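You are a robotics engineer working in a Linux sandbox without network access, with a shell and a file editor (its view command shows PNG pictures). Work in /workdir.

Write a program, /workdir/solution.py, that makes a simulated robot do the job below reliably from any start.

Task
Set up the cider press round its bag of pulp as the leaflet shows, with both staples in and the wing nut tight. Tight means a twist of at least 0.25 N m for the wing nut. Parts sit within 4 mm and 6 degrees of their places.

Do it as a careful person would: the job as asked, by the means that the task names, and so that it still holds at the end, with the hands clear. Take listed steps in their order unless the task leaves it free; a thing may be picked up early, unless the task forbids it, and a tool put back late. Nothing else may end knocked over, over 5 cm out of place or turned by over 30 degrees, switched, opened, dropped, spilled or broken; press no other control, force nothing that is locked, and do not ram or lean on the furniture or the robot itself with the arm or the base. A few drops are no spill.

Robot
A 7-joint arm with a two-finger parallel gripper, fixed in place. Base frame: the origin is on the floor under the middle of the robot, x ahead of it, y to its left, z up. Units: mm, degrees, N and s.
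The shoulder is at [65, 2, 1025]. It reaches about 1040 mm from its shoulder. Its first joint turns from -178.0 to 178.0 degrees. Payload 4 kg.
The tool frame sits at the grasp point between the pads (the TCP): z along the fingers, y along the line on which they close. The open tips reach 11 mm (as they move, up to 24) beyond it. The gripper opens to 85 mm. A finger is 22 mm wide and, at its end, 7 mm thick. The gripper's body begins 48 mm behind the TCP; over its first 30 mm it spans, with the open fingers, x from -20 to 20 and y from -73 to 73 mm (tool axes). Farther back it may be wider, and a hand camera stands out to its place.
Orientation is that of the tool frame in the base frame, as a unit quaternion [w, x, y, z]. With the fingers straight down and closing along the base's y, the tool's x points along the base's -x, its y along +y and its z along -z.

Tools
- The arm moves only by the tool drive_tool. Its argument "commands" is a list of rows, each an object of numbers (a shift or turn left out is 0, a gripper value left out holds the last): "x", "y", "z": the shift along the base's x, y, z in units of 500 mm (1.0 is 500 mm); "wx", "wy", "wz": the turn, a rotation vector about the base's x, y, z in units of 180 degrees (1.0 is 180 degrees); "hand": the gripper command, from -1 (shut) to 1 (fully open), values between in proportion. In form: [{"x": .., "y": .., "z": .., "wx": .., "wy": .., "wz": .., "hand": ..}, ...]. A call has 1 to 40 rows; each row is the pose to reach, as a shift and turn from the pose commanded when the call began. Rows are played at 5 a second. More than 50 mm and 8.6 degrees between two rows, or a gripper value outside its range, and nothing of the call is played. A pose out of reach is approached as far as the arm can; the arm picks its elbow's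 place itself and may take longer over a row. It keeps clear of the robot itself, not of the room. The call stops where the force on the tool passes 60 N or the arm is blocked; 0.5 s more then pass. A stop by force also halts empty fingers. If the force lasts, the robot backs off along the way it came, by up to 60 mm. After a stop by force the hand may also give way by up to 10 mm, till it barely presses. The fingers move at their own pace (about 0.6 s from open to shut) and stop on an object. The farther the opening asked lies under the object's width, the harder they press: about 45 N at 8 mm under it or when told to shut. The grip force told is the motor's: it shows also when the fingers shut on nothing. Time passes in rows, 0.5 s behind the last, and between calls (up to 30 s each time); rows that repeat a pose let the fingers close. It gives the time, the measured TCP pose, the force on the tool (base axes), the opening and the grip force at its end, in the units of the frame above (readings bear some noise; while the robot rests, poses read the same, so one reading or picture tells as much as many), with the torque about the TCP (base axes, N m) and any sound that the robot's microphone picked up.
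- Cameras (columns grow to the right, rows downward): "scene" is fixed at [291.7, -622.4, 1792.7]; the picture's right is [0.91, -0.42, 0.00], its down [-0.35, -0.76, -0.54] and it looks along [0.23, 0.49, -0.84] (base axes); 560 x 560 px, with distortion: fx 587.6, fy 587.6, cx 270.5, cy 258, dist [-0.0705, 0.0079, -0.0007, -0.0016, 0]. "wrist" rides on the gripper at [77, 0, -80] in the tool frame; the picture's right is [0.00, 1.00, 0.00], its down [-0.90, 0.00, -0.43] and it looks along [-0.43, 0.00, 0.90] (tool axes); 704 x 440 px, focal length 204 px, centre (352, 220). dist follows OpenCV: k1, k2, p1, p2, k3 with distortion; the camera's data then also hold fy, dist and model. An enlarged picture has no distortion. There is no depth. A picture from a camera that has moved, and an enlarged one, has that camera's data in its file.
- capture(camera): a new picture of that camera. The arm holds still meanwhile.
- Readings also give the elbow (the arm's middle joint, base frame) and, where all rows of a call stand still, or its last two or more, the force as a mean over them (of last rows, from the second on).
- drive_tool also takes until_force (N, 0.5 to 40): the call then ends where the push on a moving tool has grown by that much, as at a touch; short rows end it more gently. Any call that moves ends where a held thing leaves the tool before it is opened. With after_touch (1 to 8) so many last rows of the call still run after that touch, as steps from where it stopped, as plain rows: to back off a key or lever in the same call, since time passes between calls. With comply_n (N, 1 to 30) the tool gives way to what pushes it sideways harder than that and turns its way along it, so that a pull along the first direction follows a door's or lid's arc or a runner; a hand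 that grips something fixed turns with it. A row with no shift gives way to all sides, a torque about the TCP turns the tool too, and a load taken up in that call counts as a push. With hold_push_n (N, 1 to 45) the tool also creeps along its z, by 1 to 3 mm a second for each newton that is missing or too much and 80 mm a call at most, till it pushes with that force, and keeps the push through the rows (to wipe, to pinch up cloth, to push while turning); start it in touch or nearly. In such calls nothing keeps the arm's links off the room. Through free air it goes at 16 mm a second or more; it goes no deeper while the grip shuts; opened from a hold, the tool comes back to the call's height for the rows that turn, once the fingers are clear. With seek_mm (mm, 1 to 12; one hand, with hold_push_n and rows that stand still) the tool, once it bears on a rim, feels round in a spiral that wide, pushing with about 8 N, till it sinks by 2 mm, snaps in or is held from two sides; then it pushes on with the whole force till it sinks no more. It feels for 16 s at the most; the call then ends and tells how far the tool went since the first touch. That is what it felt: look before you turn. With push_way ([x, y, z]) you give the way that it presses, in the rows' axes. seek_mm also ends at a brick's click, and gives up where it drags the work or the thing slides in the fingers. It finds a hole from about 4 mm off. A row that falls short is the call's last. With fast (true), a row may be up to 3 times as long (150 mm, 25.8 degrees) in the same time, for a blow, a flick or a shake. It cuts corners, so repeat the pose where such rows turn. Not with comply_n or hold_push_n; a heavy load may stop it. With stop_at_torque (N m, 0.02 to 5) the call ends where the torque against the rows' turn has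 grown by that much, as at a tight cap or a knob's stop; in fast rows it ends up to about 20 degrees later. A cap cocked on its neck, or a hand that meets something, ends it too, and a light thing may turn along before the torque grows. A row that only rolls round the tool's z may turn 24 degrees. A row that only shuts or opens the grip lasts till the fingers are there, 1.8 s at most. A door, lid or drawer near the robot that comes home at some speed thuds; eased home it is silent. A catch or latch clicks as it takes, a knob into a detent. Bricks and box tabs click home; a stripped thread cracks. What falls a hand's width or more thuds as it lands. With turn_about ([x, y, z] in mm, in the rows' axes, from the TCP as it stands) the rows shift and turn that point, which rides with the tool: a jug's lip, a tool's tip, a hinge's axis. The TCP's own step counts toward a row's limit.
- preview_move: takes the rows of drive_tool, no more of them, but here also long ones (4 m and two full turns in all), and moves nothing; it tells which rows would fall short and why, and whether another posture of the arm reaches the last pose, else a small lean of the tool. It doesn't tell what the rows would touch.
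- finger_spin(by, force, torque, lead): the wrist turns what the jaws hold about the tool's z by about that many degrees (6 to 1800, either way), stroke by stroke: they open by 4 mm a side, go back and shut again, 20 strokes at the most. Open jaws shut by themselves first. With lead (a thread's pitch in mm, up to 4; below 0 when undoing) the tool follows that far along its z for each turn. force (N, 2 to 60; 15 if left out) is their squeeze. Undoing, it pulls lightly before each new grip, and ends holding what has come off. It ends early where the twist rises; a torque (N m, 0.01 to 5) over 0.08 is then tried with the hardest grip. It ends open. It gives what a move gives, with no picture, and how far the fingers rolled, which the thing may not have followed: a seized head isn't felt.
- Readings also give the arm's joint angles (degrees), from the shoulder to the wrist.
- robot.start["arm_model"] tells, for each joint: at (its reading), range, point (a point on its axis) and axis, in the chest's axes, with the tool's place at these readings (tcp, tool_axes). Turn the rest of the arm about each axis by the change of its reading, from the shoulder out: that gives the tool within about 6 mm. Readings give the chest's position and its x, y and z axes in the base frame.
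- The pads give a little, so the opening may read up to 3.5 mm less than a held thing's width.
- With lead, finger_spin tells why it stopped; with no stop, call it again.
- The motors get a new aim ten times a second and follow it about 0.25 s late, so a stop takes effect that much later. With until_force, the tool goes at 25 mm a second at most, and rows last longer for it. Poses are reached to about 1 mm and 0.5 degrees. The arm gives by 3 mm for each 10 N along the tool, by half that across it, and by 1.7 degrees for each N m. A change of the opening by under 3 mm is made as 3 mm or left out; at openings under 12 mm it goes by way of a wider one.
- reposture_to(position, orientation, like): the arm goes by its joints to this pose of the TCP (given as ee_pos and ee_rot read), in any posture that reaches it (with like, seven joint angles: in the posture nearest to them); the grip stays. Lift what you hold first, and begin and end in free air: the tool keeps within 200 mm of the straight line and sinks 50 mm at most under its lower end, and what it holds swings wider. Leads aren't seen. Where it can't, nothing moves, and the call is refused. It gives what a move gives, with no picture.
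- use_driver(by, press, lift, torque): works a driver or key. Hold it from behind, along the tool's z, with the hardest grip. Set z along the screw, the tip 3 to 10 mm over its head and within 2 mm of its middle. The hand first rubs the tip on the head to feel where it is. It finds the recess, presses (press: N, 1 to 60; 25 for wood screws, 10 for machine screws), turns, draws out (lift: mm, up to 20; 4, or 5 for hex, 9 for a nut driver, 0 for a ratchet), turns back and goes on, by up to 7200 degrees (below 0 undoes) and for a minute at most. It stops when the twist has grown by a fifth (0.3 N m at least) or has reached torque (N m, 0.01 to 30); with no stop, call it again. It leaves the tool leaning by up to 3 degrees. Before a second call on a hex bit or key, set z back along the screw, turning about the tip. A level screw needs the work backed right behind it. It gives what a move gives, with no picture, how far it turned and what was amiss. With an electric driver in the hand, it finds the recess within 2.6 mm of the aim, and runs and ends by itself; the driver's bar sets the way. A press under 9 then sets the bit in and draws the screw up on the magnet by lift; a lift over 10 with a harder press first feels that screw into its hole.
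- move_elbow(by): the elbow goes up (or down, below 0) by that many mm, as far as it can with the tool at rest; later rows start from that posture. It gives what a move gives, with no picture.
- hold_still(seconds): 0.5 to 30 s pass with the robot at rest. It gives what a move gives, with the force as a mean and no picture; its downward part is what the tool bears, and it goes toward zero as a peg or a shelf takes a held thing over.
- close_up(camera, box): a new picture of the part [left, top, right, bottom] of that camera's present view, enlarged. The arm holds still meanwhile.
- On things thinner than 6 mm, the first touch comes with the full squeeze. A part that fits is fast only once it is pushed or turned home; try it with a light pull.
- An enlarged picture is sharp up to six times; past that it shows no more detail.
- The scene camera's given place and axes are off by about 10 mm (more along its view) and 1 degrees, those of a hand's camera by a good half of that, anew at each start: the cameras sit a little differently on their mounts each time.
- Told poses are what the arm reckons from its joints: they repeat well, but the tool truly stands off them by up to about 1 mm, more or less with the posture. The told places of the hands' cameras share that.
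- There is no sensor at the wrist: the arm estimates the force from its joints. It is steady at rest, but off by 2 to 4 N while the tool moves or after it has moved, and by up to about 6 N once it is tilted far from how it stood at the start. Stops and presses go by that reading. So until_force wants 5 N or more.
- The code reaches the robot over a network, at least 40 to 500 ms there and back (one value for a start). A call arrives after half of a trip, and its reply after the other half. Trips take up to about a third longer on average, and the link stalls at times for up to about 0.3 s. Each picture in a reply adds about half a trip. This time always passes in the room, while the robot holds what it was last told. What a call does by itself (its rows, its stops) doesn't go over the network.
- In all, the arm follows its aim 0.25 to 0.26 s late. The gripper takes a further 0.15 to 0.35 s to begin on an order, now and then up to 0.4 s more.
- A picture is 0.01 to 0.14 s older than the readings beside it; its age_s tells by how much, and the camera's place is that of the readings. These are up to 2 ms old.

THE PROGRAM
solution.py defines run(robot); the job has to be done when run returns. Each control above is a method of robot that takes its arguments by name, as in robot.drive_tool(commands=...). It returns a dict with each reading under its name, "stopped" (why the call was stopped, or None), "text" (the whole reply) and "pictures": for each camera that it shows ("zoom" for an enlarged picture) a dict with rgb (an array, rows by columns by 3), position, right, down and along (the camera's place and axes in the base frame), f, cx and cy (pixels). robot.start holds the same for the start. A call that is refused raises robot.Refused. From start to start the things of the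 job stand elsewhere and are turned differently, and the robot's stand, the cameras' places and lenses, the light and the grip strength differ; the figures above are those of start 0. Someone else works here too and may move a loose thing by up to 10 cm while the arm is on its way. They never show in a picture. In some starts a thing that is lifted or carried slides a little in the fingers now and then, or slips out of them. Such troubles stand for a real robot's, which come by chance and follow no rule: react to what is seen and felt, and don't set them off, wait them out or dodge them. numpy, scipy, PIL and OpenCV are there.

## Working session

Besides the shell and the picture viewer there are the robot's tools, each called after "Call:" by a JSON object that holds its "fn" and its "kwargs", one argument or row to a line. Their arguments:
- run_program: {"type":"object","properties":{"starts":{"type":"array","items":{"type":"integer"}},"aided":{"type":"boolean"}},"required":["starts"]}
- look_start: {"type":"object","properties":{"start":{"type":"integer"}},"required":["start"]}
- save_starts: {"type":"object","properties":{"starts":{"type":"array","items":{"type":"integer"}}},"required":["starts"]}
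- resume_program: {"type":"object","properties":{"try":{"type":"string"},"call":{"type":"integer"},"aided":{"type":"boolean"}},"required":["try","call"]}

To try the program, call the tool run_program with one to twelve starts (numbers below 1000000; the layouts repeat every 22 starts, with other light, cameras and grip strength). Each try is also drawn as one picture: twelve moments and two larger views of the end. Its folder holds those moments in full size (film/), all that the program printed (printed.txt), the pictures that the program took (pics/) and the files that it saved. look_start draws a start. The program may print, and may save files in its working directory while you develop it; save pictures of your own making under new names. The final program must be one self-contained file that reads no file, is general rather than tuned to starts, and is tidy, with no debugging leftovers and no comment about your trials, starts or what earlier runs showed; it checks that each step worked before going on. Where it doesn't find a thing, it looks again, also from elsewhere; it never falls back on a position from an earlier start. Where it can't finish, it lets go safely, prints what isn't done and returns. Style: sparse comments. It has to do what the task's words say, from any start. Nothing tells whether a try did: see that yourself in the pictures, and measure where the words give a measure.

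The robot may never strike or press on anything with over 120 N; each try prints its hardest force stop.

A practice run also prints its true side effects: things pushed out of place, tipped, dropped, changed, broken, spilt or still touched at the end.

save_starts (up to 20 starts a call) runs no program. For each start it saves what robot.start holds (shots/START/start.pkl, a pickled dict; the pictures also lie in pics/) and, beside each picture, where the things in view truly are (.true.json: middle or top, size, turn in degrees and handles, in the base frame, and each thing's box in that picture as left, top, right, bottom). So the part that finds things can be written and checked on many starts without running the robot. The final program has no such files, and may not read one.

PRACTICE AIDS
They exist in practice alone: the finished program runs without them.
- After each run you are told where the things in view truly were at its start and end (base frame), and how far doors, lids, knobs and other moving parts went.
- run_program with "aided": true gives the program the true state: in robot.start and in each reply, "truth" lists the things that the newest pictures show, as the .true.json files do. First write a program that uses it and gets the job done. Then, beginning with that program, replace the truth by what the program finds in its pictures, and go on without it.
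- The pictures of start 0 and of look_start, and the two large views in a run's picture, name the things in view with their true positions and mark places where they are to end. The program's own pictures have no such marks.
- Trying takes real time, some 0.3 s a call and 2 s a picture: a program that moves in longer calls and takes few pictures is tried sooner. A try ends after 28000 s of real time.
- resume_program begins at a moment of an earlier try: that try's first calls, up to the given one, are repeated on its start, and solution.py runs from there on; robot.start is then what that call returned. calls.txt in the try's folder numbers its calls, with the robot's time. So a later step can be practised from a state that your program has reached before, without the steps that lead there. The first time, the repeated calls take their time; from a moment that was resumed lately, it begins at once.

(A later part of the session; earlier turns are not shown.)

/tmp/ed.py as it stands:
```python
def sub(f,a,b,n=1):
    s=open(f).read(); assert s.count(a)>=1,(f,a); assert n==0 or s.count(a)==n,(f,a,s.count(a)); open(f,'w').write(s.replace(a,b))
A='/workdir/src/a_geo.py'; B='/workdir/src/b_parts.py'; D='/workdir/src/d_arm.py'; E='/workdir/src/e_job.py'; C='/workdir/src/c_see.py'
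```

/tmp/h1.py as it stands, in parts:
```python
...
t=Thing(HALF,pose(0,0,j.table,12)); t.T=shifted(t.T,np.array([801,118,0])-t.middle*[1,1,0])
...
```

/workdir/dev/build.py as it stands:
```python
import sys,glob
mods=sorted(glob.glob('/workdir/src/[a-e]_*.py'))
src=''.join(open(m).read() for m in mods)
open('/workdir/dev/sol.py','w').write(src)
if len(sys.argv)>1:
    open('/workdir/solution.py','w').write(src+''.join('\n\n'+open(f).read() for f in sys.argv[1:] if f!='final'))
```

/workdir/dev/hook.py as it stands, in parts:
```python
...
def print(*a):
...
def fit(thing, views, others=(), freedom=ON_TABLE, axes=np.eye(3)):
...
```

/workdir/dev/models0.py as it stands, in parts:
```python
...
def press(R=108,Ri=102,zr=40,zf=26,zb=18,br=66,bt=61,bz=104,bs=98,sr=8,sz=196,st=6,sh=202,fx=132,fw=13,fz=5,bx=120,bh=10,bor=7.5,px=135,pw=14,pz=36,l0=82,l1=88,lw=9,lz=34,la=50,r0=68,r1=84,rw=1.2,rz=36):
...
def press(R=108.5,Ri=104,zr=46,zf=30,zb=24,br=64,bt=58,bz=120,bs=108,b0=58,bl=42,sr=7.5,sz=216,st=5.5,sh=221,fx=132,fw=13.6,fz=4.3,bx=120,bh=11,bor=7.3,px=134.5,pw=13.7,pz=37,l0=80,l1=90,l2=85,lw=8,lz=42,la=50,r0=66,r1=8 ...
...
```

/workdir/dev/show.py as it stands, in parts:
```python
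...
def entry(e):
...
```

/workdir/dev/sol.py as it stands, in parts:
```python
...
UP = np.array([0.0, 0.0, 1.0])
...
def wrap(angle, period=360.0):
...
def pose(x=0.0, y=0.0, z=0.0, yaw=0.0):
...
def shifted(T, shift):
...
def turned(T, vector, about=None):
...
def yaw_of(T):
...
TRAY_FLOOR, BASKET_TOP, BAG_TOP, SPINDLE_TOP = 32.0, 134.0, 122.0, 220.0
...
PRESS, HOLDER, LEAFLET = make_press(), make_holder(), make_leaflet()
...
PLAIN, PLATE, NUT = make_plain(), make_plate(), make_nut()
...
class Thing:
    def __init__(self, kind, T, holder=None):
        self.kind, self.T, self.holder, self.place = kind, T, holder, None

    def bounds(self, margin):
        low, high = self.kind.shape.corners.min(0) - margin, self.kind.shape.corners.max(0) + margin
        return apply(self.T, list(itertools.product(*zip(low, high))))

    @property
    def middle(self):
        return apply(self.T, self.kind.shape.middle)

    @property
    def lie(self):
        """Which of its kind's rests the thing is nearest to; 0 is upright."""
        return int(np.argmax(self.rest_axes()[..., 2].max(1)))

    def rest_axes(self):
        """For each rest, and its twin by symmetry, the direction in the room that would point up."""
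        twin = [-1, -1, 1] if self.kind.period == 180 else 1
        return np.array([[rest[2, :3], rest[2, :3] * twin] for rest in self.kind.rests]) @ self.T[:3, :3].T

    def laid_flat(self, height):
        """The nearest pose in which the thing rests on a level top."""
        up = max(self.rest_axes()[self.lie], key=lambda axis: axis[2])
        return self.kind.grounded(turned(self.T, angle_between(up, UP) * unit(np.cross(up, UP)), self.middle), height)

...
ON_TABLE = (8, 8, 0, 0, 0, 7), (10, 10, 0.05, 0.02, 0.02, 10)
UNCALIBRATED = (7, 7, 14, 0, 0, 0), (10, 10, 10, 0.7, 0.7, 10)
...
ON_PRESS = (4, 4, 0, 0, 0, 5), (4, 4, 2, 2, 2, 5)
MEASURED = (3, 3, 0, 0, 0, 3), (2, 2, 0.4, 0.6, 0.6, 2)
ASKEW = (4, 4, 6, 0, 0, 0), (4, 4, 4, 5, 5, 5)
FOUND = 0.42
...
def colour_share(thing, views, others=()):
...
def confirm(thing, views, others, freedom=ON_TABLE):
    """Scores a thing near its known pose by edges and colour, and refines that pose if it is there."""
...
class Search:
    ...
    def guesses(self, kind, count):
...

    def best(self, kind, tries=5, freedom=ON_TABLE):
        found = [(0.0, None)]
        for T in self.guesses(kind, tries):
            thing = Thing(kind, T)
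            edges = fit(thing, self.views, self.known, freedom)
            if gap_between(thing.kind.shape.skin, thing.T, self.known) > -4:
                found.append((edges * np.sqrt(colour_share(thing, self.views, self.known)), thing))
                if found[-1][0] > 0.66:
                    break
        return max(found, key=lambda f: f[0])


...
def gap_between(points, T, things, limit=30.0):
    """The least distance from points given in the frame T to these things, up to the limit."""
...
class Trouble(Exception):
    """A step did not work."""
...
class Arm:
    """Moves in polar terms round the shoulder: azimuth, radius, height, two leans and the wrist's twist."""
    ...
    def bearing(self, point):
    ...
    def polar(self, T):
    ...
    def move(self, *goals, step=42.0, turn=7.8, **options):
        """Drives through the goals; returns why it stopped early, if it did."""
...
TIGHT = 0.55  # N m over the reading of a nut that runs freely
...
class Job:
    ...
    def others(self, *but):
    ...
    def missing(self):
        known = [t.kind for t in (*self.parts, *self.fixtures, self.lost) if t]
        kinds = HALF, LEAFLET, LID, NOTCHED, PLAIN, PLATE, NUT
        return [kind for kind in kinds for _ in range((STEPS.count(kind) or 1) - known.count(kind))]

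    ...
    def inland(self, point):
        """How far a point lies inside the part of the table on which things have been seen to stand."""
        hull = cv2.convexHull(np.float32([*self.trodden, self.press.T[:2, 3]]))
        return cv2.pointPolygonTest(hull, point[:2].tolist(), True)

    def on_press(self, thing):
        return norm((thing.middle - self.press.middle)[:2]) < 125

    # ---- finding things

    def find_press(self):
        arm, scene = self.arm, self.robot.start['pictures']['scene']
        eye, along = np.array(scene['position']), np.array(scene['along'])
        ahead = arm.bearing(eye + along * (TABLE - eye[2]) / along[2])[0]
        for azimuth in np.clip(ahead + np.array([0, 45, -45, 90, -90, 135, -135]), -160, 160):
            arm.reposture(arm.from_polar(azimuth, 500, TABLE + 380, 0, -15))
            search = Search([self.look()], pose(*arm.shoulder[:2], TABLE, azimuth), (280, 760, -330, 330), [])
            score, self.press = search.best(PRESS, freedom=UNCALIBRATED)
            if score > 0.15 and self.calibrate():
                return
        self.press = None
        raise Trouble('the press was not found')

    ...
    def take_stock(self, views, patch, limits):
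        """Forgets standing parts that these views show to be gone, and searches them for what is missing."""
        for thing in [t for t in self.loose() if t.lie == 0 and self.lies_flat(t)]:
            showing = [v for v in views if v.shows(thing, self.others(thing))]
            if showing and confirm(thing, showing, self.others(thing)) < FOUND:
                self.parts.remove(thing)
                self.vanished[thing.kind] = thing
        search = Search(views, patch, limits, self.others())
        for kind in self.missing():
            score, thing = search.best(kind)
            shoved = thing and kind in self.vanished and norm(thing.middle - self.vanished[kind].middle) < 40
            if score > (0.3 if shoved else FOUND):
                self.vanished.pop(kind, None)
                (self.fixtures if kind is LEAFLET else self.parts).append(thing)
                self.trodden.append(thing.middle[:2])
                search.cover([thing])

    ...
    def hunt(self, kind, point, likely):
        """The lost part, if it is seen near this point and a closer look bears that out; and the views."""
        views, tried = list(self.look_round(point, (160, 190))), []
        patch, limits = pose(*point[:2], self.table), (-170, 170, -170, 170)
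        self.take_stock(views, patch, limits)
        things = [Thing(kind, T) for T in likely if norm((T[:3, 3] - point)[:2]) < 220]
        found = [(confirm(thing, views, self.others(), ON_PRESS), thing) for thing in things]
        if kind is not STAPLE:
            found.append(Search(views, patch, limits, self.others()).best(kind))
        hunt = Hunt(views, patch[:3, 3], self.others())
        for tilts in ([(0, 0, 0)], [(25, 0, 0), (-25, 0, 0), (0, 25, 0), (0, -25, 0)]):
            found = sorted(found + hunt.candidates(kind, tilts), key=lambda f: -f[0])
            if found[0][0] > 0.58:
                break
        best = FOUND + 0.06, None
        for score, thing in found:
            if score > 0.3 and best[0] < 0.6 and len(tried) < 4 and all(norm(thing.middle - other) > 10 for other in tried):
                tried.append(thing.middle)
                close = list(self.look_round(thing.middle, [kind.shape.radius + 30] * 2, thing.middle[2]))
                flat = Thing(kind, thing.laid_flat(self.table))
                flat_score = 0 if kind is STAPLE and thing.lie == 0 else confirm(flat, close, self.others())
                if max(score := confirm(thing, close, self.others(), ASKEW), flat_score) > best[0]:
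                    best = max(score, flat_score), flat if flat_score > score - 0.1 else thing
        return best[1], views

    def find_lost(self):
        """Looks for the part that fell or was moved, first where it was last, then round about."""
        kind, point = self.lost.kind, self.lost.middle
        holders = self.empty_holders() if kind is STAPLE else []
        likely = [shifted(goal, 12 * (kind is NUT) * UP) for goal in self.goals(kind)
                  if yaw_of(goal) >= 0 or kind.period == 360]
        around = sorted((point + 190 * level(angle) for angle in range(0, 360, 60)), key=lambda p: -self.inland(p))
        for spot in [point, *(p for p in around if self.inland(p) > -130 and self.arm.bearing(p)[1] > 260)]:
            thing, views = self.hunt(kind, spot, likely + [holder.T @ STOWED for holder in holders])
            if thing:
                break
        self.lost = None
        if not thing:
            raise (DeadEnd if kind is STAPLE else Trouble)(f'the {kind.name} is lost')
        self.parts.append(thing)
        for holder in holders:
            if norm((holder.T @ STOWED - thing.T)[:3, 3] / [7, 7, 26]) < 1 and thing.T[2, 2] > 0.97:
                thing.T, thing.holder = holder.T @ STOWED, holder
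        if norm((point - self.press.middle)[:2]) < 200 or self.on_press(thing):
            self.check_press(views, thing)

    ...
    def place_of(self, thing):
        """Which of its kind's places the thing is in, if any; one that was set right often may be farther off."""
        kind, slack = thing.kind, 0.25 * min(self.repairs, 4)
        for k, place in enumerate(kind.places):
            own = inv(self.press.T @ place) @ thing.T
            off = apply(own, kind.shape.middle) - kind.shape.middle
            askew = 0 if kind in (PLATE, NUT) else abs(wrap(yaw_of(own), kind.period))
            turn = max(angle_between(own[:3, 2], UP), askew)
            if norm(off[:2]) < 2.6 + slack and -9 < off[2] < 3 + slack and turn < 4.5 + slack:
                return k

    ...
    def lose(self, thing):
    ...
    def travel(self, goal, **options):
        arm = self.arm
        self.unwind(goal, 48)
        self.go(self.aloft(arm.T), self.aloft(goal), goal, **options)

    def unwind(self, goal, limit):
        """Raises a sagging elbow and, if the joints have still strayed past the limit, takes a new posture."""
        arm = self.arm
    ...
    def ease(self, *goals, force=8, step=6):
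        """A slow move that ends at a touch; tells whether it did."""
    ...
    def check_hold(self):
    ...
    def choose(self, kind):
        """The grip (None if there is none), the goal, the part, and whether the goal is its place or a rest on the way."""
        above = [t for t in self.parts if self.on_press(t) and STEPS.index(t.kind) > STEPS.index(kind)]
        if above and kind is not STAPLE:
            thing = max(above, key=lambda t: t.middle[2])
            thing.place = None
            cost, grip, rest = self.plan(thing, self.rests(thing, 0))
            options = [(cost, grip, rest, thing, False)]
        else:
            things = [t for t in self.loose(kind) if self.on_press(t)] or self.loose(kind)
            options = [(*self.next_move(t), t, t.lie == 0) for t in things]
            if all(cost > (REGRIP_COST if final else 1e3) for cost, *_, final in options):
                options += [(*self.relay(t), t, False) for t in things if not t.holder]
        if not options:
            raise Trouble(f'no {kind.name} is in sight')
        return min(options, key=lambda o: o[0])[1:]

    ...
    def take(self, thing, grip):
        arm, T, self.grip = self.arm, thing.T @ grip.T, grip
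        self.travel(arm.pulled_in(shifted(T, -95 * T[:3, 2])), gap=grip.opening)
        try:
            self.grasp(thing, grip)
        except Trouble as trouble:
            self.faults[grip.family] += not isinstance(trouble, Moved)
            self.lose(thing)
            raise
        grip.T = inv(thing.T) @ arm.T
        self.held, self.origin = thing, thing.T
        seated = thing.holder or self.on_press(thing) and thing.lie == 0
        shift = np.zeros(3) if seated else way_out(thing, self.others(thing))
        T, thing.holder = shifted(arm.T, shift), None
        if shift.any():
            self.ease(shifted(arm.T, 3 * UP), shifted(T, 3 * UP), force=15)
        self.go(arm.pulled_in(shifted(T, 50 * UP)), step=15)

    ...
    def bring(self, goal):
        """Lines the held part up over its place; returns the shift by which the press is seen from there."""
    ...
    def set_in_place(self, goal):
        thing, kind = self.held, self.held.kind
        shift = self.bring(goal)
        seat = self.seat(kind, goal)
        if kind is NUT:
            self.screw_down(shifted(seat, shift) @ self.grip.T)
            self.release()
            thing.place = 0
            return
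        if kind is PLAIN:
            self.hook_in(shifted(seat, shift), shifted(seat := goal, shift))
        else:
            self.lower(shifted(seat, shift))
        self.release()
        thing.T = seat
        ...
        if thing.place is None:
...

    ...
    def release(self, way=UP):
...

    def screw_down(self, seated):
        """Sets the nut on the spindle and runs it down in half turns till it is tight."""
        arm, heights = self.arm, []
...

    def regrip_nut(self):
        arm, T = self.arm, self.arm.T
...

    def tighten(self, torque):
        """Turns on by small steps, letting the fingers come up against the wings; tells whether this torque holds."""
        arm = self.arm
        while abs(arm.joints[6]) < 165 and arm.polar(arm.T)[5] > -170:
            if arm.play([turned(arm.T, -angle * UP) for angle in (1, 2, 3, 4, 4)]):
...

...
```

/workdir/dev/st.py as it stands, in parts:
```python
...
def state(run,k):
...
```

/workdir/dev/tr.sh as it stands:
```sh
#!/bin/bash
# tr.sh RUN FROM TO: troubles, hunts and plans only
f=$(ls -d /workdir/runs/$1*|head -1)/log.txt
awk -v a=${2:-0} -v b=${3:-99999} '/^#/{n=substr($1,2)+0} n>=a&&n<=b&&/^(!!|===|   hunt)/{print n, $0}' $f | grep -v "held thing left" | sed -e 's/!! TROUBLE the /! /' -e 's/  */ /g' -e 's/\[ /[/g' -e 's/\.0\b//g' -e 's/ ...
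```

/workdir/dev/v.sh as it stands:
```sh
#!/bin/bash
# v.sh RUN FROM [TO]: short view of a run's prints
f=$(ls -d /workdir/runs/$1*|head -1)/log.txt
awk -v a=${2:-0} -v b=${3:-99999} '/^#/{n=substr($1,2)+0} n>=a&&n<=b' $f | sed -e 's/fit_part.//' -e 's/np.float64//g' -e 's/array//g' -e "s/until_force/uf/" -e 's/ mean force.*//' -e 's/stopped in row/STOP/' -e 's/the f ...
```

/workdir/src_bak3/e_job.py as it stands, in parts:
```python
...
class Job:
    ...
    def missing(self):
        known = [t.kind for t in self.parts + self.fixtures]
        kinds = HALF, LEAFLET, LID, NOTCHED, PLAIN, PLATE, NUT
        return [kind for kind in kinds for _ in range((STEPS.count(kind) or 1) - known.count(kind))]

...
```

```bash
cd /workdir; rm -rf src_bak7; cp -r src src_bak7; cat > /tmp/e4.py <<'EOF'
exec(open('/tmp/ed.py').read())
sub(C,'''MEASURED = (3''','''ON_SPINDLE = (0, 0, 9, 0, 0, 16), (1, 1, 5, 1, 1, 8)
MEASURED = (3''')
sub(C,'''        found = [(0.0, None)]
        for T in self.guesses(kind, tries):
            thing = Thing(kind, T)
            edges = fit(thing, self.views, self.known, freedom)
            if gap_between(thing.kind.shape.skin, thing.T, self.known) > -4:
                found.append((edges * np.sqrt(colour_share(thing, self.views, self.known)), thing))
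                if found[-1][0] > 0.66:
                    break
        return max(found, key=lambda f: f[0])
''','''        best = 0.0, None
        for k, T in enumerate(self.guesses(kind, tries)):
            thing = Thing(kind, T)
            score = fit(thing, self.views, self.known, freedom) * np.sqrt(colour_share(thing, self.views, self.known))
            if score > best[0] and gap_between(kind.shape.skin, thing.T, self.known) > -4:
                best = score, thing
            if best[0] > (0.66 if k < 4 else FOUND + 0.1):
                break
        return best
''')
sub(C,'def best(self, kind, tries=5, freedom=ON_TABLE):','def best(self, kind, tries=20, freedom=ON_TABLE):')
sub(E,'search.best(PRESS, freedom=UNCALIBRATED)','search.best(PRESS, tries=5, freedom=UNCALIBRATED)')
sub(E,'''        for kind in self.missing():
            score, thing = search.best(kind)
''','''        for kind in self.missing():
            if self.lost and kind is self.lost.kind:
                continue
            score, thing = search.best(kind)
''')
sub(E,'''        known = [t.kind for t in (*self.parts, *self.fixtures, self.lost) if t]
''','''        known = [t.kind for t in self.parts + self.fixtures]
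''')
sub(E,'''    # ---- finding things
''','''    def on_spindle(self, thing):
        own = inv(self.press.T) @ thing.T
        return thing.kind is NUT and norm(own[:2, 3]) < 6 and own[2, 3] < SPINDLE_TOP - 3 and own[2, 2] > 0.98

    # ---- finding things
''')
sub(E,'''        found = [(confirm(thing, views, self.others(), ON_PRESS), thing) for thing in things]
''','''        found = [(confirm(t, views, self.others(), ON_SPINDLE if kind is NUT else ON_PRESS), t) for t in things]
''')
sub(E,'shifted(goal, 12 * (kind is NUT) * UP)','shifted(goal, 7 * (kind is NUT) * UP)')
sub(E,'''        """Which of its kind's places the thing is in, if any; one that was set right often may be farther off."""
        kind, slack = thing.kind, 0.25 * min(self.repairs, 4)
        for k, place in enumerate(kind.places):
''','''        """Which of its kind's places the thing is seen in, if any; the nut counts only once it is felt tight."""
        kind, slack = thing.kind, 0.25 * min(self.repairs, 4)
        for k, place in enumerate(kind.places if kind is not NUT else ()):
''')
sub(E,'askew = 0 if kind in (PLATE, NUT) else abs(wrap(yaw_of(own), kind.period))','askew = abs(wrap(yaw_of(own), kind.period)) if kind.period else 0')
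sub(E,'for t in things if not t.holder]','for t in things if not (t.holder or self.on_spindle(t))]')
sub(E,'''        self.held, self.origin = thing, thing.T
''','''        self.held, self.origin = thing, thing.T
        if self.on_spindle(thing):
            return
''')
sub(E,'''        shift = self.bring(goal)
        seat = self.seat(kind, goal)
        if kind is NUT:
            self.screw_down(shifted(seat, shift) @ self.grip.T)
            self.release()
            thing.place = 0
            return
        if kind is PLAIN:
''','''        if kind is NUT:
            return self.fit_nut(goal)
        shift = self.bring(goal)
        seat = self.seat(kind, goal)
        if kind is PLAIN:
''')
s=open(E).read(); a=s.index('    def screw_down(self'); b=s.index('    def regrip_nut')
s=s[:a]+'''    def fit_nut(self, goal):
        nut = self.held
        if not self.on_spindle(nut):
            seated = shifted(goal, self.bring(goal)) @ self.grip.T
            self.ease(shifted(seated, NUT.entry * UP), seated, force=6, step=2)
        self.screw_down(goal[2, 3])
        nut.place = 0
        self.release()

    def screw_down(self, seat):
        """Runs the nut down the spindle in half turns till it is tight, at about the height of its seat."""
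        arm, nut = self.arm, self.held
        top, swept, idle = arm.T[2, 3], 0, [arm.torque[2]]
        for _ in range(60):
            twist = arm.twist
            by = max(twist + 90, 30)
            stopped = arm.move(turned(arm.T, -by / 2 * UP), turned(arm.T, -by * UP), hold_push_n=6, stop_at_torque=0.3)
            self.check_hold()
            swept, tight = swept + twist - arm.twist, np.median(idle) + TIGHT
            if not stopped:
                idle.append(arm.torque[2])
            elif nut.T[2, 3] < seat + 6:
                if self.tighten(tight):
                    return
            elif arm.torque[2] > tight:
                break
            if swept > 360 * (4 + top - arm.T[2, 3]):
                break
            if arm.twist < -20:
                self.regrip_nut()
        raise Trouble('the wing nut does not run down the spindle')

'''+s[b:]
open(E,'w').write(s)
sub(E,'arm.polar(arm.T)[5] > -170','arm.twist > -170')
sub(D,'''    @property
    def contortion(self):''','''    @property
    def twist(self):
        return self.polar(self.T)[5]

    @property
    def contortion(self):''')
sub(E,'''        arm = self.arm
        if not self.held and self.grip:
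            arm.fingers''','''        arm = self.arm
        if self.held and self.on_spindle(self.held):
            self.lose(self.held)
            return self.release()
        if not self.held and self.grip:
            arm.fingers''')
EOF
python3 /tmp/e4.py; cd dev; cat > nutdrill.py <<'EOF'
_move0 = Arm.move; _N = [0]
def _move(a, *goals, **o):
    r = _move0(a, *goals, **o)
    if 'stop_at_torque' in o:
        _N[0] += 1
        if _N[0] in _WHEN[int(_JOB[0].press.T[0, 3] * 1000) % 3] and not r: raise Trouble('INJECT nut interrupted')
    return r
_WHEN = (1, 7), (4, 12), (2, 10, 13)
Arm.move = _move
_run1 = run
def run(robot):
    _N[0] = 0; _run1(robot)
EOF
python3 build.py hook.py nutdrill.py; python3 /tmp/h1.py | tail -1; python3 - <<'EOF'
from st import *
j,L=state('029_start122',12)
vs=[entry(L[k])[0] for k in range(6,13)]
j.parts=[]; j.fixtures=[]
import time; t0=time.time()
j.take_stock(vs,pose(*j.arm.shoulder[:2],j.table,j.arm.bearing(j.press.T[:3,3])[0]),(100,980,-780,780)); print([(t.kind.name,*t.middle[:2].round().tolist()) for t in j.parts+j.fixtures],time.time()-t0)
EOF
```

```text
0.7081377151799687 [np.float64(0.62), np.float64(0.78), 0.0, 0.0, np.float64(0.26), np.float64(0.93), np.float64(0.71)] [np.float64(0.71), np.float64(0.6), np.float64(0.0), np.float64(0.0), np.float64(0.49), np.float64(0.72), np.float64(0.61)]
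[('basket half', 717.0, -270.0), ('basket half', 803.0, 118.0), ('half lid', 759.0, -139.0), ('half lid', 504.0, -384.0), ('notched block', 524.0, 242.0), ('notched block', 522.0, 392.0), ('plain block', 635.0, 94.0), ('plain block', 612.0, 178.0), ('pressure plate', 640.0, -418.0), ('wing nut', 538.0, -575.0), ('leaflet', 982.0, 63.0)] 13.739358186721802
```

Call:
{"fn": "run_program", "kwargs": {
  "starts": [122,113,126,128],
  "aided": true
}}

```text
start 122: the program ran to its end; ended at 672 s after 257 calls; force stops 0; side effects: none; picture: runs/031_start122/film.png
truly, at the start (base frame, mm): basket half middle [717.0, -268.0, 791.0], turned -108.0 degrees; locking staple middle [497.0, -230.0, 772.0], turned -90.0 degrees; half lid middle [759.0, -138.0, 757.0], turned 106.0 degrees; notched block middle [523.0, 241.0, 753.0], turned -94.0 degrees; plain block middle [612.0, 178.0, 752.0], turned 63.0 degrees; basket half middle [801.0, 118.0, 791.0], turned 12.0 degrees; locking staple middle [497.0, 130.0, 772.0], turned -90.0 degrees; half lid middle [504.0, -385.0, 757.0], turned 89.0 degrees; notched block middle [522.0, 392.0, 753.0], turned 178.0 degrees; plain block middle [634.0, 94.0, 752.0], turned 3.0 degrees; pressure plate middle [640.0, -418.0, 751.0], turned -58.0 degrees; wing nut middle [537.0, -575.0, 758.0], turned 131.0 degrees
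truly, at the end (base frame, mm): basket half middle [618.0, -275.0, 791.0], turned 0.0 degrees; locking staple middle [497.0, -230.0, 772.0], turned -90.0 degrees; half lid middle [759.0, -138.0, 757.0], turned 106.0 degrees; notched block middle [523.0, 241.0, 753.0], turned -94.0 degrees; plain block middle [612.0, 178.0, 752.0], turned 63.0 degrees; basket half middle [616.0, -9.0, 823.0], turned 90.0 degrees; locking staple middle [497.0, 130.0, 772.0], turned -90.0 degrees; half lid middle [504.0, -385.0, 757.0], turned 89.0 degrees; notched block middle [522.0, 392.0, 753.0], turned 178.0 degrees; plain block middle [634.0, 94.0, 752.0], turned 3.0 degrees; pressure plate middle [639.0, -420.0, 751.0], turned -58.0 degrees; wing nut middle [537.0, -575.0, 758.0], turned 131.0 degrees
#36 basket half left the fingers; #70 basket half is not where it was; #98 basket half is not where it was; #143 basket half met something on its way down; #147 basket half met something on its way down; #164 basket half met something on its way down; #249 basket half met something on its way down; #257 Stopped: the basket half met something on its wa [16 troubles]

start 113: the program ran to its end; ended at 964 s after 398 calls; force stops 0; side effects: none; picture: runs/031_start113/film.png
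truly, at the start (base frame, mm): basket half middle [685.0, -183.0, 791.0], turned 91.0 degrees; locking staple middle [447.0, -180.0, 772.0], turned -90.0 degrees; half lid middle [513.0, -320.0, 757.0], turned -163.0 degrees; notched block middle [497.0, 336.0, 753.0], turned 99.0 degrees; plain block middle [438.0, 309.0, 752.0], turned -85.0 degrees; basket half middle [697.0, 208.0, 791.0], turned 9.0 degrees; locking staple middle [447.0, 180.0, 772.0], turned -90.0 degrees; half lid middle [670.0, -492.0, 757.0], turned -86.0 degrees; notched block middle [595.0, 196.0, 753.0], turned -106.0 degrees; plain block middle [646.0, 424.0, 752.0], turned -71.0 degrees; pressure plate middle [855.0, -204.0, 751.0], turned -68.0 degrees; wing nut middle [702.0, -300.0, 758.0], turned -32.0 degrees
truly, at the end (base frame, mm): basket half middle [566.0, 40.0, 823.0], turned 90.0 degrees; locking staple middle [656.0, 0.0, 870.0], turned -91.0 degrees; half lid middle [566.0, -39.0, 879.0], turned -89.0 degrees; notched block middle [538.0, 1.0, 891.0], turned 90.0 degrees; plain block middle [565.0, 25.0, 910.0], turned -180.0 degrees; basket half middle [565.0, -41.0, 823.0], turned -90.0 degrees; locking staple middle [476.0, -1.0, 870.0], turned 89.0 degrees; half lid middle [564.0, 39.0, 879.0], turned 91.0 degrees; notched block middle [593.0, 1.0, 891.0], turned -90.0 degrees; plain block middle [566.0, -23.0, 910.0], turned 0.0 degrees; pressure plate middle [565.0, -1.0, 933.0], turned 170.0 degrees; wing nut middle [565.0, 0.0, 962.0], turned -35.0 degrees; leaflet middle [891.0, 177.0, 873.0], turned -93.0 degrees
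#181 plain block is not where it was [1 troubles]

start 126: the program ran to its end; ended at 1061 s after 478 calls; force stops 0; side effects: none; picture: runs/031_start126/film.png
truly, at the start (base frame, mm): basket half middle [772.0, -137.0, 791.0], turned -67.0 degrees; locking staple middle [447.0, -130.0, 772.0], turned -90.0 degrees; half lid middle [513.0, -229.0, 757.0], turned -90.0 degrees; notched block middle [440.0, 360.0, 753.0], turned -97.0 degrees; plain block middle [702.0, 439.0, 752.0], turned -24.0 degrees; basket half middle [669.0, 173.0, 791.0], turned 50.0 degrees; locking staple middle [447.0, 230.0, 772.0], turned -90.0 degrees; half lid middle [461.0, -438.0, 757.0], turned 10.0 degrees; notched block middle [550.0, 396.0, 753.0], turned 150.0 degrees; plain block middle [600.0, 296.0, 752.0], turned 177.0 degrees; pressure plate middle [662.0, -405.0, 751.0], turned 55.0 degrees; wing nut middle [594.0, -109.0, 758.0], turned -93.0 degrees
truly, at the end (base frame, mm): basket half middle [566.0, 9.0, 823.0], turned -90.0 degrees; locking staple middle [656.0, 49.0, 870.0], turned 91.0 degrees; half lid middle [566.0, 11.0, 879.0], turned -90.0 degrees; notched block middle [537.0, 49.0, 891.0], turned -90.0 degrees; plain block middle [565.0, 26.0, 910.0], turned 0.0 degrees; basket half middle [566.0, 90.0, 823.0], turned 90.0 degrees; locking staple middle [477.0, 50.0, 870.0], turned -89.0 degrees; half lid middle [565.0, 89.0, 879.0], turned 90.0 degrees; notched block middle [594.0, 49.0, 891.0], turned -90.0 degrees; plain block middle [567.0, 73.0, 910.0], turned 180.0 degrees; pressure plate middle [565.0, 50.0, 933.0], turned -39.0 degrees; wing nut middle [565.0, 50.0, 973.0], turned -90.0 degrees
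#235 !! TROUBLE a move was refused (it found no way t; #245 wing nut left the fingers; #257 !! TROUBLE a move was refused (it found no way t; #267 wing nut left the fingers; #287 wing nut left the fingers; #307 wing nut left the fingers; #472 wing nut left the fingers; #474 Stopped: the wing nut left the fingers. Not fitt [17 troubles]

start 128: the program ran to its end; ended at 942 s after 379 calls; force stops 0; side effects: none; picture: runs/031_start128/film.png
truly, at the start (base frame, mm): basket half middle [715.0, -150.0, 791.0], turned 90.0 degrees; locking staple middle [447.0, -180.0, 772.0], turned -90.0 degrees; half lid middle [481.0, -264.0, 757.0], turned -72.0 degrees; notched block middle [449.0, 444.0, 753.0], turned 177.0 degrees; plain block middle [625.0, 408.0, 752.0], turned 160.0 degrees; basket half middle [650.0, 156.0, 791.0], turned 75.0 degrees; locking staple middle [447.0, 180.0, 772.0], turned -90.0 degrees; half lid middle [657.0, -444.0, 757.0], turned -98.0 degrees; notched block middle [501.0, 243.0, 753.0], turned -87.0 degrees; plain block middle [742.0, 276.0, 752.0], turned 170.0 degrees; pressure plate middle [527.0, -397.0, 751.0], turned -157.0 degrees; wing nut middle [727.0, 60.0, 758.0], turned -177.0 degrees
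truly, at the end (base frame, mm): basket half middle [565.0, -41.0, 823.0], turned -90.0 degrees; locking staple middle [475.0, 0.0, 870.0], turned 91.0 degrees; half lid middle [566.0, -39.0, 879.0], turned -90.0 degrees; notched block middle [539.0, -1.0, 891.0], turned -91.0 degrees; plain block middle [565.0, -24.0, 910.0], turned -1.0 degrees; basket half middle [565.0, 40.0, 823.0], turned 90.0 degrees; locking staple middle [655.0, 0.0, 870.0], turned 91.0 degrees; half lid middle [566.0, 38.0, 879.0], turned 90.0 degrees; notched block middle [595.0, -1.0, 891.0], turned -90.0 degrees; plain block middle [566.0, 23.0, 910.0], turned 179.0 degrees; pressure plate middle [566.0, -1.0, 933.0], turned 114.0 degrees; wing nut middle [565.0, 0.0, 962.0], turned 143.0 degrees
#184 fingers met something by the plain block; #307 !! TROUBLE a move was refused (it found no way t [2 troubles]
```

```bash
cd /workdir; cp final_v1.py solution.py; cd dev; W=150 ./tr.sh 031_start122 0 150 | head -20; W=200 ./v.sh 031_start122 131 147; echo ======; W=210 ./v.sh 031_start126 228 248
```

```text
36 ! basket half left the fingers
44 hunt basket half 0.59 [707 -361 777] lie 1; 0.56 [707 -361 777] lie 1; 0.18 [682 -343 800] lie 3 23s TRUE [([693, -359, 781], 176, 90), ([801, 118,
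70 ! basket half is not where it was
78 hunt basket half 0.54 [707 -361 777] lie 1; 0.53 [707 -361 777] lie 1; 0.17 [706 -361 782] lie 1 24s TRUE [([693, -359, 781], 176, 90), ([616, -9, 
78 hunt basket half 0.50 [694 -359 784] lie 1; 0.37 [694 -367 784] lie 1; 0.37 [720 -362 779] lie 1 76s TRUE [([693, -359, 781], 176, 90), ([616, -9, 
98 ! basket half is not where it was
106 hunt basket half 0.53 [707 -361 777] lie 1; 0.53 [707 -361 777] lie 1; 0.17 [705 -361 801] lie 2 24s TRUE [([693, -359, 781], 176, 90), ([616, -9,
106 hunt basket half 0.53 [695 -359 783] lie 1; 0.48 [695 -359 783] lie 1; 0.29 [719 -361 778] lie 1 78s TRUE [([693, -359, 781], 176, 90), ([616, -9,
143 ! basket half met something on its way down
147 ! basket half met something on its way down
#131 t382 work/advance/set_aside/release/go/go n7 p[575. -233.2 825.1] F[1.8 -3.6 0. ] M[0.32, -0.02, 0.15] gap 16.8 gf 0.0 q[-62 61 -11 99 -78 60 156] 
#132 t384 work/advance/set_aside/release/go/go n5 p[574.8 -233.3 885.3] F[-0.3 -1.3 -0.2] M[0.11, -0.18, -0.1] gap 16.8 gf 0.1 q[-62 53 -12 101 -77 62 150] 
 plan basket half [657.5 -255.9 790.1] cost 2.10 (([74.7, 0. , 116.3]), 29, ([-20.6, 662.9, 855.5, 0. , -0. , 155.6]), ([-12.7, 569.4, 887.4, 0.1, 0.1, 12.6])) 0.1s
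#133 t390 work/advance/take/travel/go/go n29 p[679.9 -232.1 950.3] F[1.7 0.6 0.8] M[-0.07, 0.17, 0.0] gap 28.8 gf 0.0 q[-21 56 0 34 0 90 156] 
#134 pic54 work/advance/take/grasp
 fit basket half 0.59 moved [-7.8 -2.8 -0. ] [0. 0. 5.5] at [649.7 -258.7 790.1] yaw 50.5 tilt 0.0
#135 t392 work/advance/take/grasp/go/go n2 p[669.2 -233. 925.2] F[1.6 0.7 0.2] M[-0.26, -0.05, -0.1] gap 28.8 gf 0.1 q[-21 54 -1 42 1 84 161] 
#136 t396 work/advance/take/grasp/ease n15 {'uf': 10} p[669.8 -233.9 855.7] F[0.8 0.3 0.9] M[-0.04, 0.15, 0.0] gap 28.8 gf 0.1 q[-21 57 0 50 0 73 162] 
#137 pic55 work/advance/take/grasp
 fit basket half 0.66 moved [-1. 0.1 -0. ] [-0. -0. 1.1] at [648.7 -258.6 790.1] yaw 51.5 tilt 0.0
#138 t397 work/advance/take/grasp/ease n2 {'uf': 10} p[668.4 -232.7 855.7] F[1.7 0.3 -0.2] M[-0.07, 0.18, -0.02] gap 28.8 gf 0.0 q[-21 56 0 51 0 73 163] 
#139 t399 work/advance/take/grasp n4 p[668.4 -232.7 855.5] F[1.1 0.6 0.1] M[-0.06, 0.2, -0.07] gap 8.8 gf 30.1 q[-21 56 0 51 0 73 163] 
#140 t401 work/advance/take/go/go n7 p[668.3 -232.5 905.2] F[1.1 1.3 -0.8] M[-0.24, 0.02, -0.02] gap 8.8 gf 29.7 q[-21 54 0 46 0 79 162] 
#141 t406 k/advance/set_in_place/bring/carry/go/go n23 p[614.4 -174.8 966.3] F[0.5 -0.6 -0.4] M[-0.05, -0.12, -0.01] gap 8.8 gf 29.5 q[-4 42 29 62 -19 80 30] 
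#142 pic56 /advance/set_in_place/bring/inspect_hold
 fit basket half 0.63 moved [-1.3 0.3 0.5] [-0.2 -0.2 -0. ] at [613.7 -142.3 900.1] yaw -89.8 tilt 0.4
 fit basket half 0.61 moved [-0.4 0.3 -0.5] [-0. -0.3 -0.2] at [614.6 -142.2 901.2] yaw -89.6 tilt 0.5
#143 t409 work/advance/set_in_place/bring/ease n21 {'uf': 8} p[614.1 -149.2 970.3] F[1.5 -0.9 -0.8] M[0.02, 0.19, 0.02] gap 9.2 gf 29.9 q[0 40 29 65 -18 78 27] STOP 7: touch
!! TROUBLE the basket half met something on its way down
#144 t413 work/back_off/ease n9 {'uf': 20} p[613.8 -148.5 1030.1] F[0.7 0.5 -2.3] M[-0.18, -0.01, -0.2] gap 9.2 gf 29.7 q[-2 39 29 57 -17 87 25] 
#145 t415 k/advance/set_in_place/bring/carry/go/go n9 p[614. -175. 959.] F[1.1 1.2 -1.2] M[-0.23, 0.04, 0.08] gap 9.2 gf 29.9 q[-5 42 28 64 -18 78 29] 
#146 pic57 /advance/set_in_place/bring/inspect_hold
 fit basket half 0.54 moved [-0.9 0.3 0.1] [-0.1 -1. -0.4] at [614.1 -143. 894.4] yaw -89.6 tilt 1.3
 fit basket half 0.44 moved [-2.3 0.2 13.9] [0.1 -4.2 -0.5] at [612.6 -142.9 880.5] yaw -89.5 tilt 4.4
 fit basket half 0.48 moved [-0.7 0.2 2.5] [-0.3 -1.5 0.2] at [611.9 -143.1 878. ] yaw -89.7 tilt 5.9
 fit basket half 0.54 moved [-0.1 0.2 0. ] [-0.2 -0. -0.2] at [614. -143.3 894.3] yaw -89.5 tilt 1.3
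 fit basket half 0.52 moved [0.6 0.1 -1.5] [0. -0. -0.2] at [614.5 -143.3 895.8] yaw -89.2 tilt 1.3
 fit basket half 0.60 moved [-0.1 1.7 0.2] [-2.2 -0.4 -0.1] at [614.9 -144.5 894.2] yaw -89.8 tilt 2.2
 fit basket half 0.60 moved [-0.3 -0.1 0.5] [0.1 -0.1 0. ] at [614.6 -144.4 893.7] yaw -89.9 tilt 2.2
 fit basket half 0.54 moved [-0.1 0.2 0. ] [-0.2 -0. -0.2] at [614. -143.3 894.3] yaw -89.5 tilt 1.3
 fit basket half 0.52 moved [0.6 0.1 -1.5] [0. -0. -0.2] at [614.5 -143.3 895.8] yaw -89.2 tilt 1.3
 fit basket half 0.48 moved [-0.1 0.2 -0. ] [0.1 -0.1 -0.3] at [614.9 -142.9 894.5] yaw -89.6 tilt 0.4
 fit basket half 0.55 moved [-1.2 0.4 -1.3] [-0.5 -1.8 -0.1] at [613.7 -143.3 895.8] yaw -89.6 tilt 2.2
 fit basket half 0.61 moved [-0.2 0. 0.3] [-0. -0. 0.] at [614.4 -144.4 893.4] yaw -89.9 tilt 2.2
 fit basket half 0.62 moved [-0.1 0. 0.1] [-0. -0. 0.] at [614.3 -144.4 893.3] yaw -90.0 tilt 2.3
 fit basket half 0.48 moved [-0.1 0.2 -0. ] [0.1 -0.1 -0.3] at [614.9 -142.9 894.5] yaw -89.6 tilt 0.4
 fit basket half 0.55 moved [-1.2 0.4 -1.3] [-0.5 -1.8 -0.1] at [613.7 -143.3 895.8] yaw -89.6 tilt 2.2
 fit basket half 0.62 moved [-0. 0. 0.] [-0. 0. 0.] at [614.2 -144.4 893.3] yaw -90.0 tilt 2.3
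 fit basket half 0.62 moved [-0. 0. 0.] [-0. -0. 0.] at [614.2 -144.4 893.2] yaw -90.0 tilt 2.3
 fit basket half 0.48 moved [-0.1 0.2 -0. ] [0.1 -0.1 -0.3] at [614.9 -142.9 894.5] yaw -89.6 tilt 0.4
#147 t418 work/advance/set_in_place/bring/ease n20 {'uf': 8} p[614. -152.9 960.8] F[0.4 -2.3 0.2] M[-0.4, 0.0, -0.11] gap 9.2 gf 29.4 q[-2 41 28 66 -20 78 29] STOP 7: touch
!! TROUBLE the basket half met something on its way down
======
#228 pic75 ance/find_lost/hunt/look_round/look_down
#229 t496 t/hunt/look_round/look_down/travel/go/go n22 p[501.9 182.3 1083.6] F[-0.5 -0.7 -0.2] M[0.1, 0.01, 0.0] gap 39.3 gf 0.1 q[50 26 24 72 11 87 -83] 
#230 pic76 ance/find_lost/hunt/look_round/look_down
 fit wing nut 0.54 moved [0.3 -0. 4.6] [0.1 0.1 -9.3] at [565.8 49.3 973.6] yaw 20.6 tilt 0.2
 fit wing nut 0.57 moved [0.3 -0. 4.5] [-0.3 -0.1 11.4] at [565.7 49.3 973.5] yaw 71.3 tilt 0.3
 fit wing nut 0.92 moved [0.3 -0. 4.8] [-0. 0.2 6.6] at [565.8 49.3 973.8] yaw 96.5 tilt 0.2
 fit wing nut 0.57 moved [0.2 -0. 4.6] [0.1 -0. -9.2] at [565.7 49.3 973.6] yaw 110.7 tilt 0.1
 fit wing nut 0.52 moved [0.3 -0. 4.7] [0.2 -0. 13.6] at [565.8 49.3 973.7] yaw 163.4 tilt 0.3
 fit wing nut 0.56 moved [0.3 0. 4.8] [0.1 0.1 -6.3] at [565.8 49.3 973.8] yaw 173.5 tilt 0.1
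 search wing nut 0.00 None
 hunt wing nut 0.87 [566. 49. 974.] lie 0; 0.51 [566. 49. 974.] lie 0; 0.47 [566. 49. 974.] lie 0 6s TRUE [([565.0, 50.0, 973.0], -83.0, 0)]
#231 t506 t/hunt/look_round/look_down/travel/go/go n14 p[479.4 40.7 1286. ] F[-1.1 -1. 0.4] M[0.09, -0.12, 0.02] gap 39.3 gf 0.1 q[14 17 16 42 -6 116 4] 
#232 pic77 ance/find_lost/hunt/look_round/look_down
#233 t510 t/hunt/look_round/look_down/travel/go/go n14 p[441.8 -75.4 1257.4] F[-1.2 -2.2 2.4] M[0.15, -0.09, 0.0] gap 39.3 gf 0.0 q[-21 16 10 53 -25 117 86] 
#234 pic78 ance/find_lost/hunt/look_round/look_down
#235 t512 /hunt/look_round/look_down/travel/unwind n5 p[440.2 -76.3 1283. ] F[-1.6 -2.8 0.8] M[0.22, -0.02, 0.02] gap 39.3 gf 0.2 q[-54 24 -57 44 -1 117 65] out of reach, approached as far as the arm can: row 3
!! TROUBLE a move was refused (it found no way there; nothing moved)
#236 t516 /hunt/look_round/look_down/travel/unwind n0 p[530.9 -95. 1170.2] F[-2.2 -0.5 2.1] M[0.1, -0.22, 0.1] gap 39.3 gf 0.1 q[-12 24 0 52 0 103 0] 
#237 t519 t/hunt/look_round/look_down/travel/go/go n13 p[419.7 148.9 1257.5] F[-1.3 0.1 -0.2] M[0.12, -0.22, 0.06] gap 39.3 gf 0.0 q[39 16 2 53 22 116 -83] 
#238 pic79 ance/find_lost/hunt/look_round/look_down
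 fit wing nut 0.00 moved [0. 0. 0.] [-0. -0. -0.] at [565.8 49.3 758. ] yaw 96.5 tilt 0.0
 fit wing nut 0.95 moved [-0.5 -0. 0.5] [-0.2 0.3 -0.1] at [565.3 49.3 974.3] yaw 96.4 tilt 0.5
 drift [0.1 0. 0.2]
 drift [0.2 0.1 0.5]
 drift [0. 0.1 0. ]
 fit plain block 0.70 moved [1. 0.5 1.4] [0.4 1.1 -0.3] at [565.8 26. 909.4] yaw 179.5 tilt 0.8
 fit plain block 0.69 moved [1. 0.6 1.4] [0.3 1. -0.2] at [565.8 26. 909.4] yaw 179.6 tilt 0.7
 fit plain block 0.63 moved [0.4 0.5 1.6] [0.5 0.5 -0.1] at [565.2 25.9 909.6] yaw 179.7 tilt 0.7
 fit plain block 0.66 moved [0.9 -0. 1.2] [0.5 1.2 0.5] at [568.1 72.3 909.2] yaw 179.7 tilt 1.7
 fit plain block 0.71 moved [0.7 -0.3 1.6] [-0.9 1.3 0.4] at [567.9 72. 909.6] yaw 179.7 tilt 0.6
 fit plain block 0.68 moved [0.5 -0.3 1.7] [-1. 1.3 0.4] at [567.6 72. 909.7] yaw 179.7 tilt 0.6
 fit wing nut 0.92 moved [0.4 -0. -0.7] [0.2 -0.3 0.1] at [565.8 49.3 973.9] yaw 96.5 tilt 0.2
 fit wing nut 0.92 moved [0.4 -0. -0.7] [0.2 -0.3 0.1] at [565.8 49.3 973.9] yaw 96.5 tilt 0.2
 fit wing nut 0.92 moved [0.4 -0. -0.7] [0.2 -0.3 0.1] at [565.8 49.3 973.8] yaw 96.5 tilt 0.2
 plan wing nut [565.7 49.3 973.7] cost 0.03 (([0. , 0. , 30.4]), 50, ([5.6, 507.9, 986. , -0. , 0.2, -89.1]), ([-18.4, 550. , 770.4, 0. , -0. , 18.4])) 0.1s
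#239 t524 work/advance/take/travel/go/go n12 p[565.8 49.7 1081.1] F[-1.4 -1.5 1. ] M[0.23, -0.13, 0.18] gap 50.4 gf 0.1 q[11 28 9 64 -4 89 -86] 
#240 pic80 work/advance/take/grasp
 fit wing nut 0.93 moved [-0.1 -0.3 -0.2] [-0.1 -0.1 0.3] at [565.6 49. 973.4] yaw 96.8 tilt 0.1
#241 t526 work/advance/take/grasp/go/go n2 p[565.5 49.7 1056.3] F[-2.3 -2.7 0.6] M[0.41, -0.3, 0.03] gap 50.4 gf 0.0 q[11 28 9 68 -4 85 -86] 
#242 t529 work/advance/take/grasp/ease n15 {'uf': 10} p[564.7 49.3 985.5] F[-1.5 -1.6 0.5] M[0.13, -0.15, 0.08] gap 50.4 gf 0.1 q[11 30 9 78 -5 73 -85] 
#243 pic81 work/advance/take/grasp
 fit wing nut 0.93 moved [0. 0.1 -0.2] [0.2 -0.1 -0.3] at [565.7 49.1 973.2] yaw 96.5 tilt 0.1
#244 t532 work/advance/take/grasp n4 p[565.1 49.4 985.9] F[-0.3 -1.9 0.1] M[0.25, -0.24, 0.04] gap 31.9 gf 29.6 q[11 30 9 78 -5 73 -85] 
#245 t533 work/advance/set_aside/carry/go/go n16 p[570.6 27.9 1012.7] F[-1.9 -0.9 -0.1] M[0.07, -0.21, -0.01] gap 0.0 gf 18.8 q[8 29 8 74 -4 77 -75] STOP 4: the held thing left the tool; the commanded pose is n
!! TROUBLE the arm was stopped on its way (STOP 4: the held thing left the tool; the commanded pose is now the measured one)
!! TROUBLE the wing nut left the fingers
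#246 t535 work/back_off n4 p[570.5 27.8 1012.6] F[-1.7 -0.9 0.4] M[0.06, -0.2, -0.03] gap 50.4 gf 0.0 q[8 29 8 74 -4 77 -75] 
#247 t539 t/hunt/look_round/look_down/travel/go/go n16 p[500.7 24.4 1111.9] F[-2.5 -1.1 -0.1] M[0.13, -0.38, -0.01] gap 50.4 gf 0.1 q[-2 13 -7 80 2 81 -1] 
#248 pic82 ance/find_lost/hunt/look_round/look_down
```

```bash
cd /workdir; md5sum solution.py final_v1.py; wc -l src/* ; ls; ls dev
```

```text
8c1e18099650efbbf274846ee313e1d9  solution.py
8c1e18099650efbbf274846ee313e1d9  final_v1.py
  192 src/a_geo.py
  197 src/b_parts.py
  442 src/c_see.py
  190 src/d_arm.py
  858 src/e_job.py
 1879 total
dev
final_v1.py
pics
runs
shots
solution.py
src
src_bak2
src_bak3
src_bak4
src_bak5
src_bak6
src_bak7
start0
build.py
col.py
d.py
drill.py
drill2.py
exp2.py
explib.py
geo.py
hook.py
inject.py
kin.py
lay.py
m1.py
m2.py
m3.py
m5.py
m6.py
m7.py
measure.py
models0.py
mont.py
nutdrill.py
pt.py
sheet.py
show.py
slides.py
sol.py
st.py
t_cal.py
t_col.py
t_half.py
t_held.py
t_held2.py
t_held3.py
t_hunt.py
t_kin.py
t_leaf.py
t_plan.py
t_press.py
t_surv.py
t_tip.py
tr.sh
v.sh
x_nut.py
x_survey.py
```

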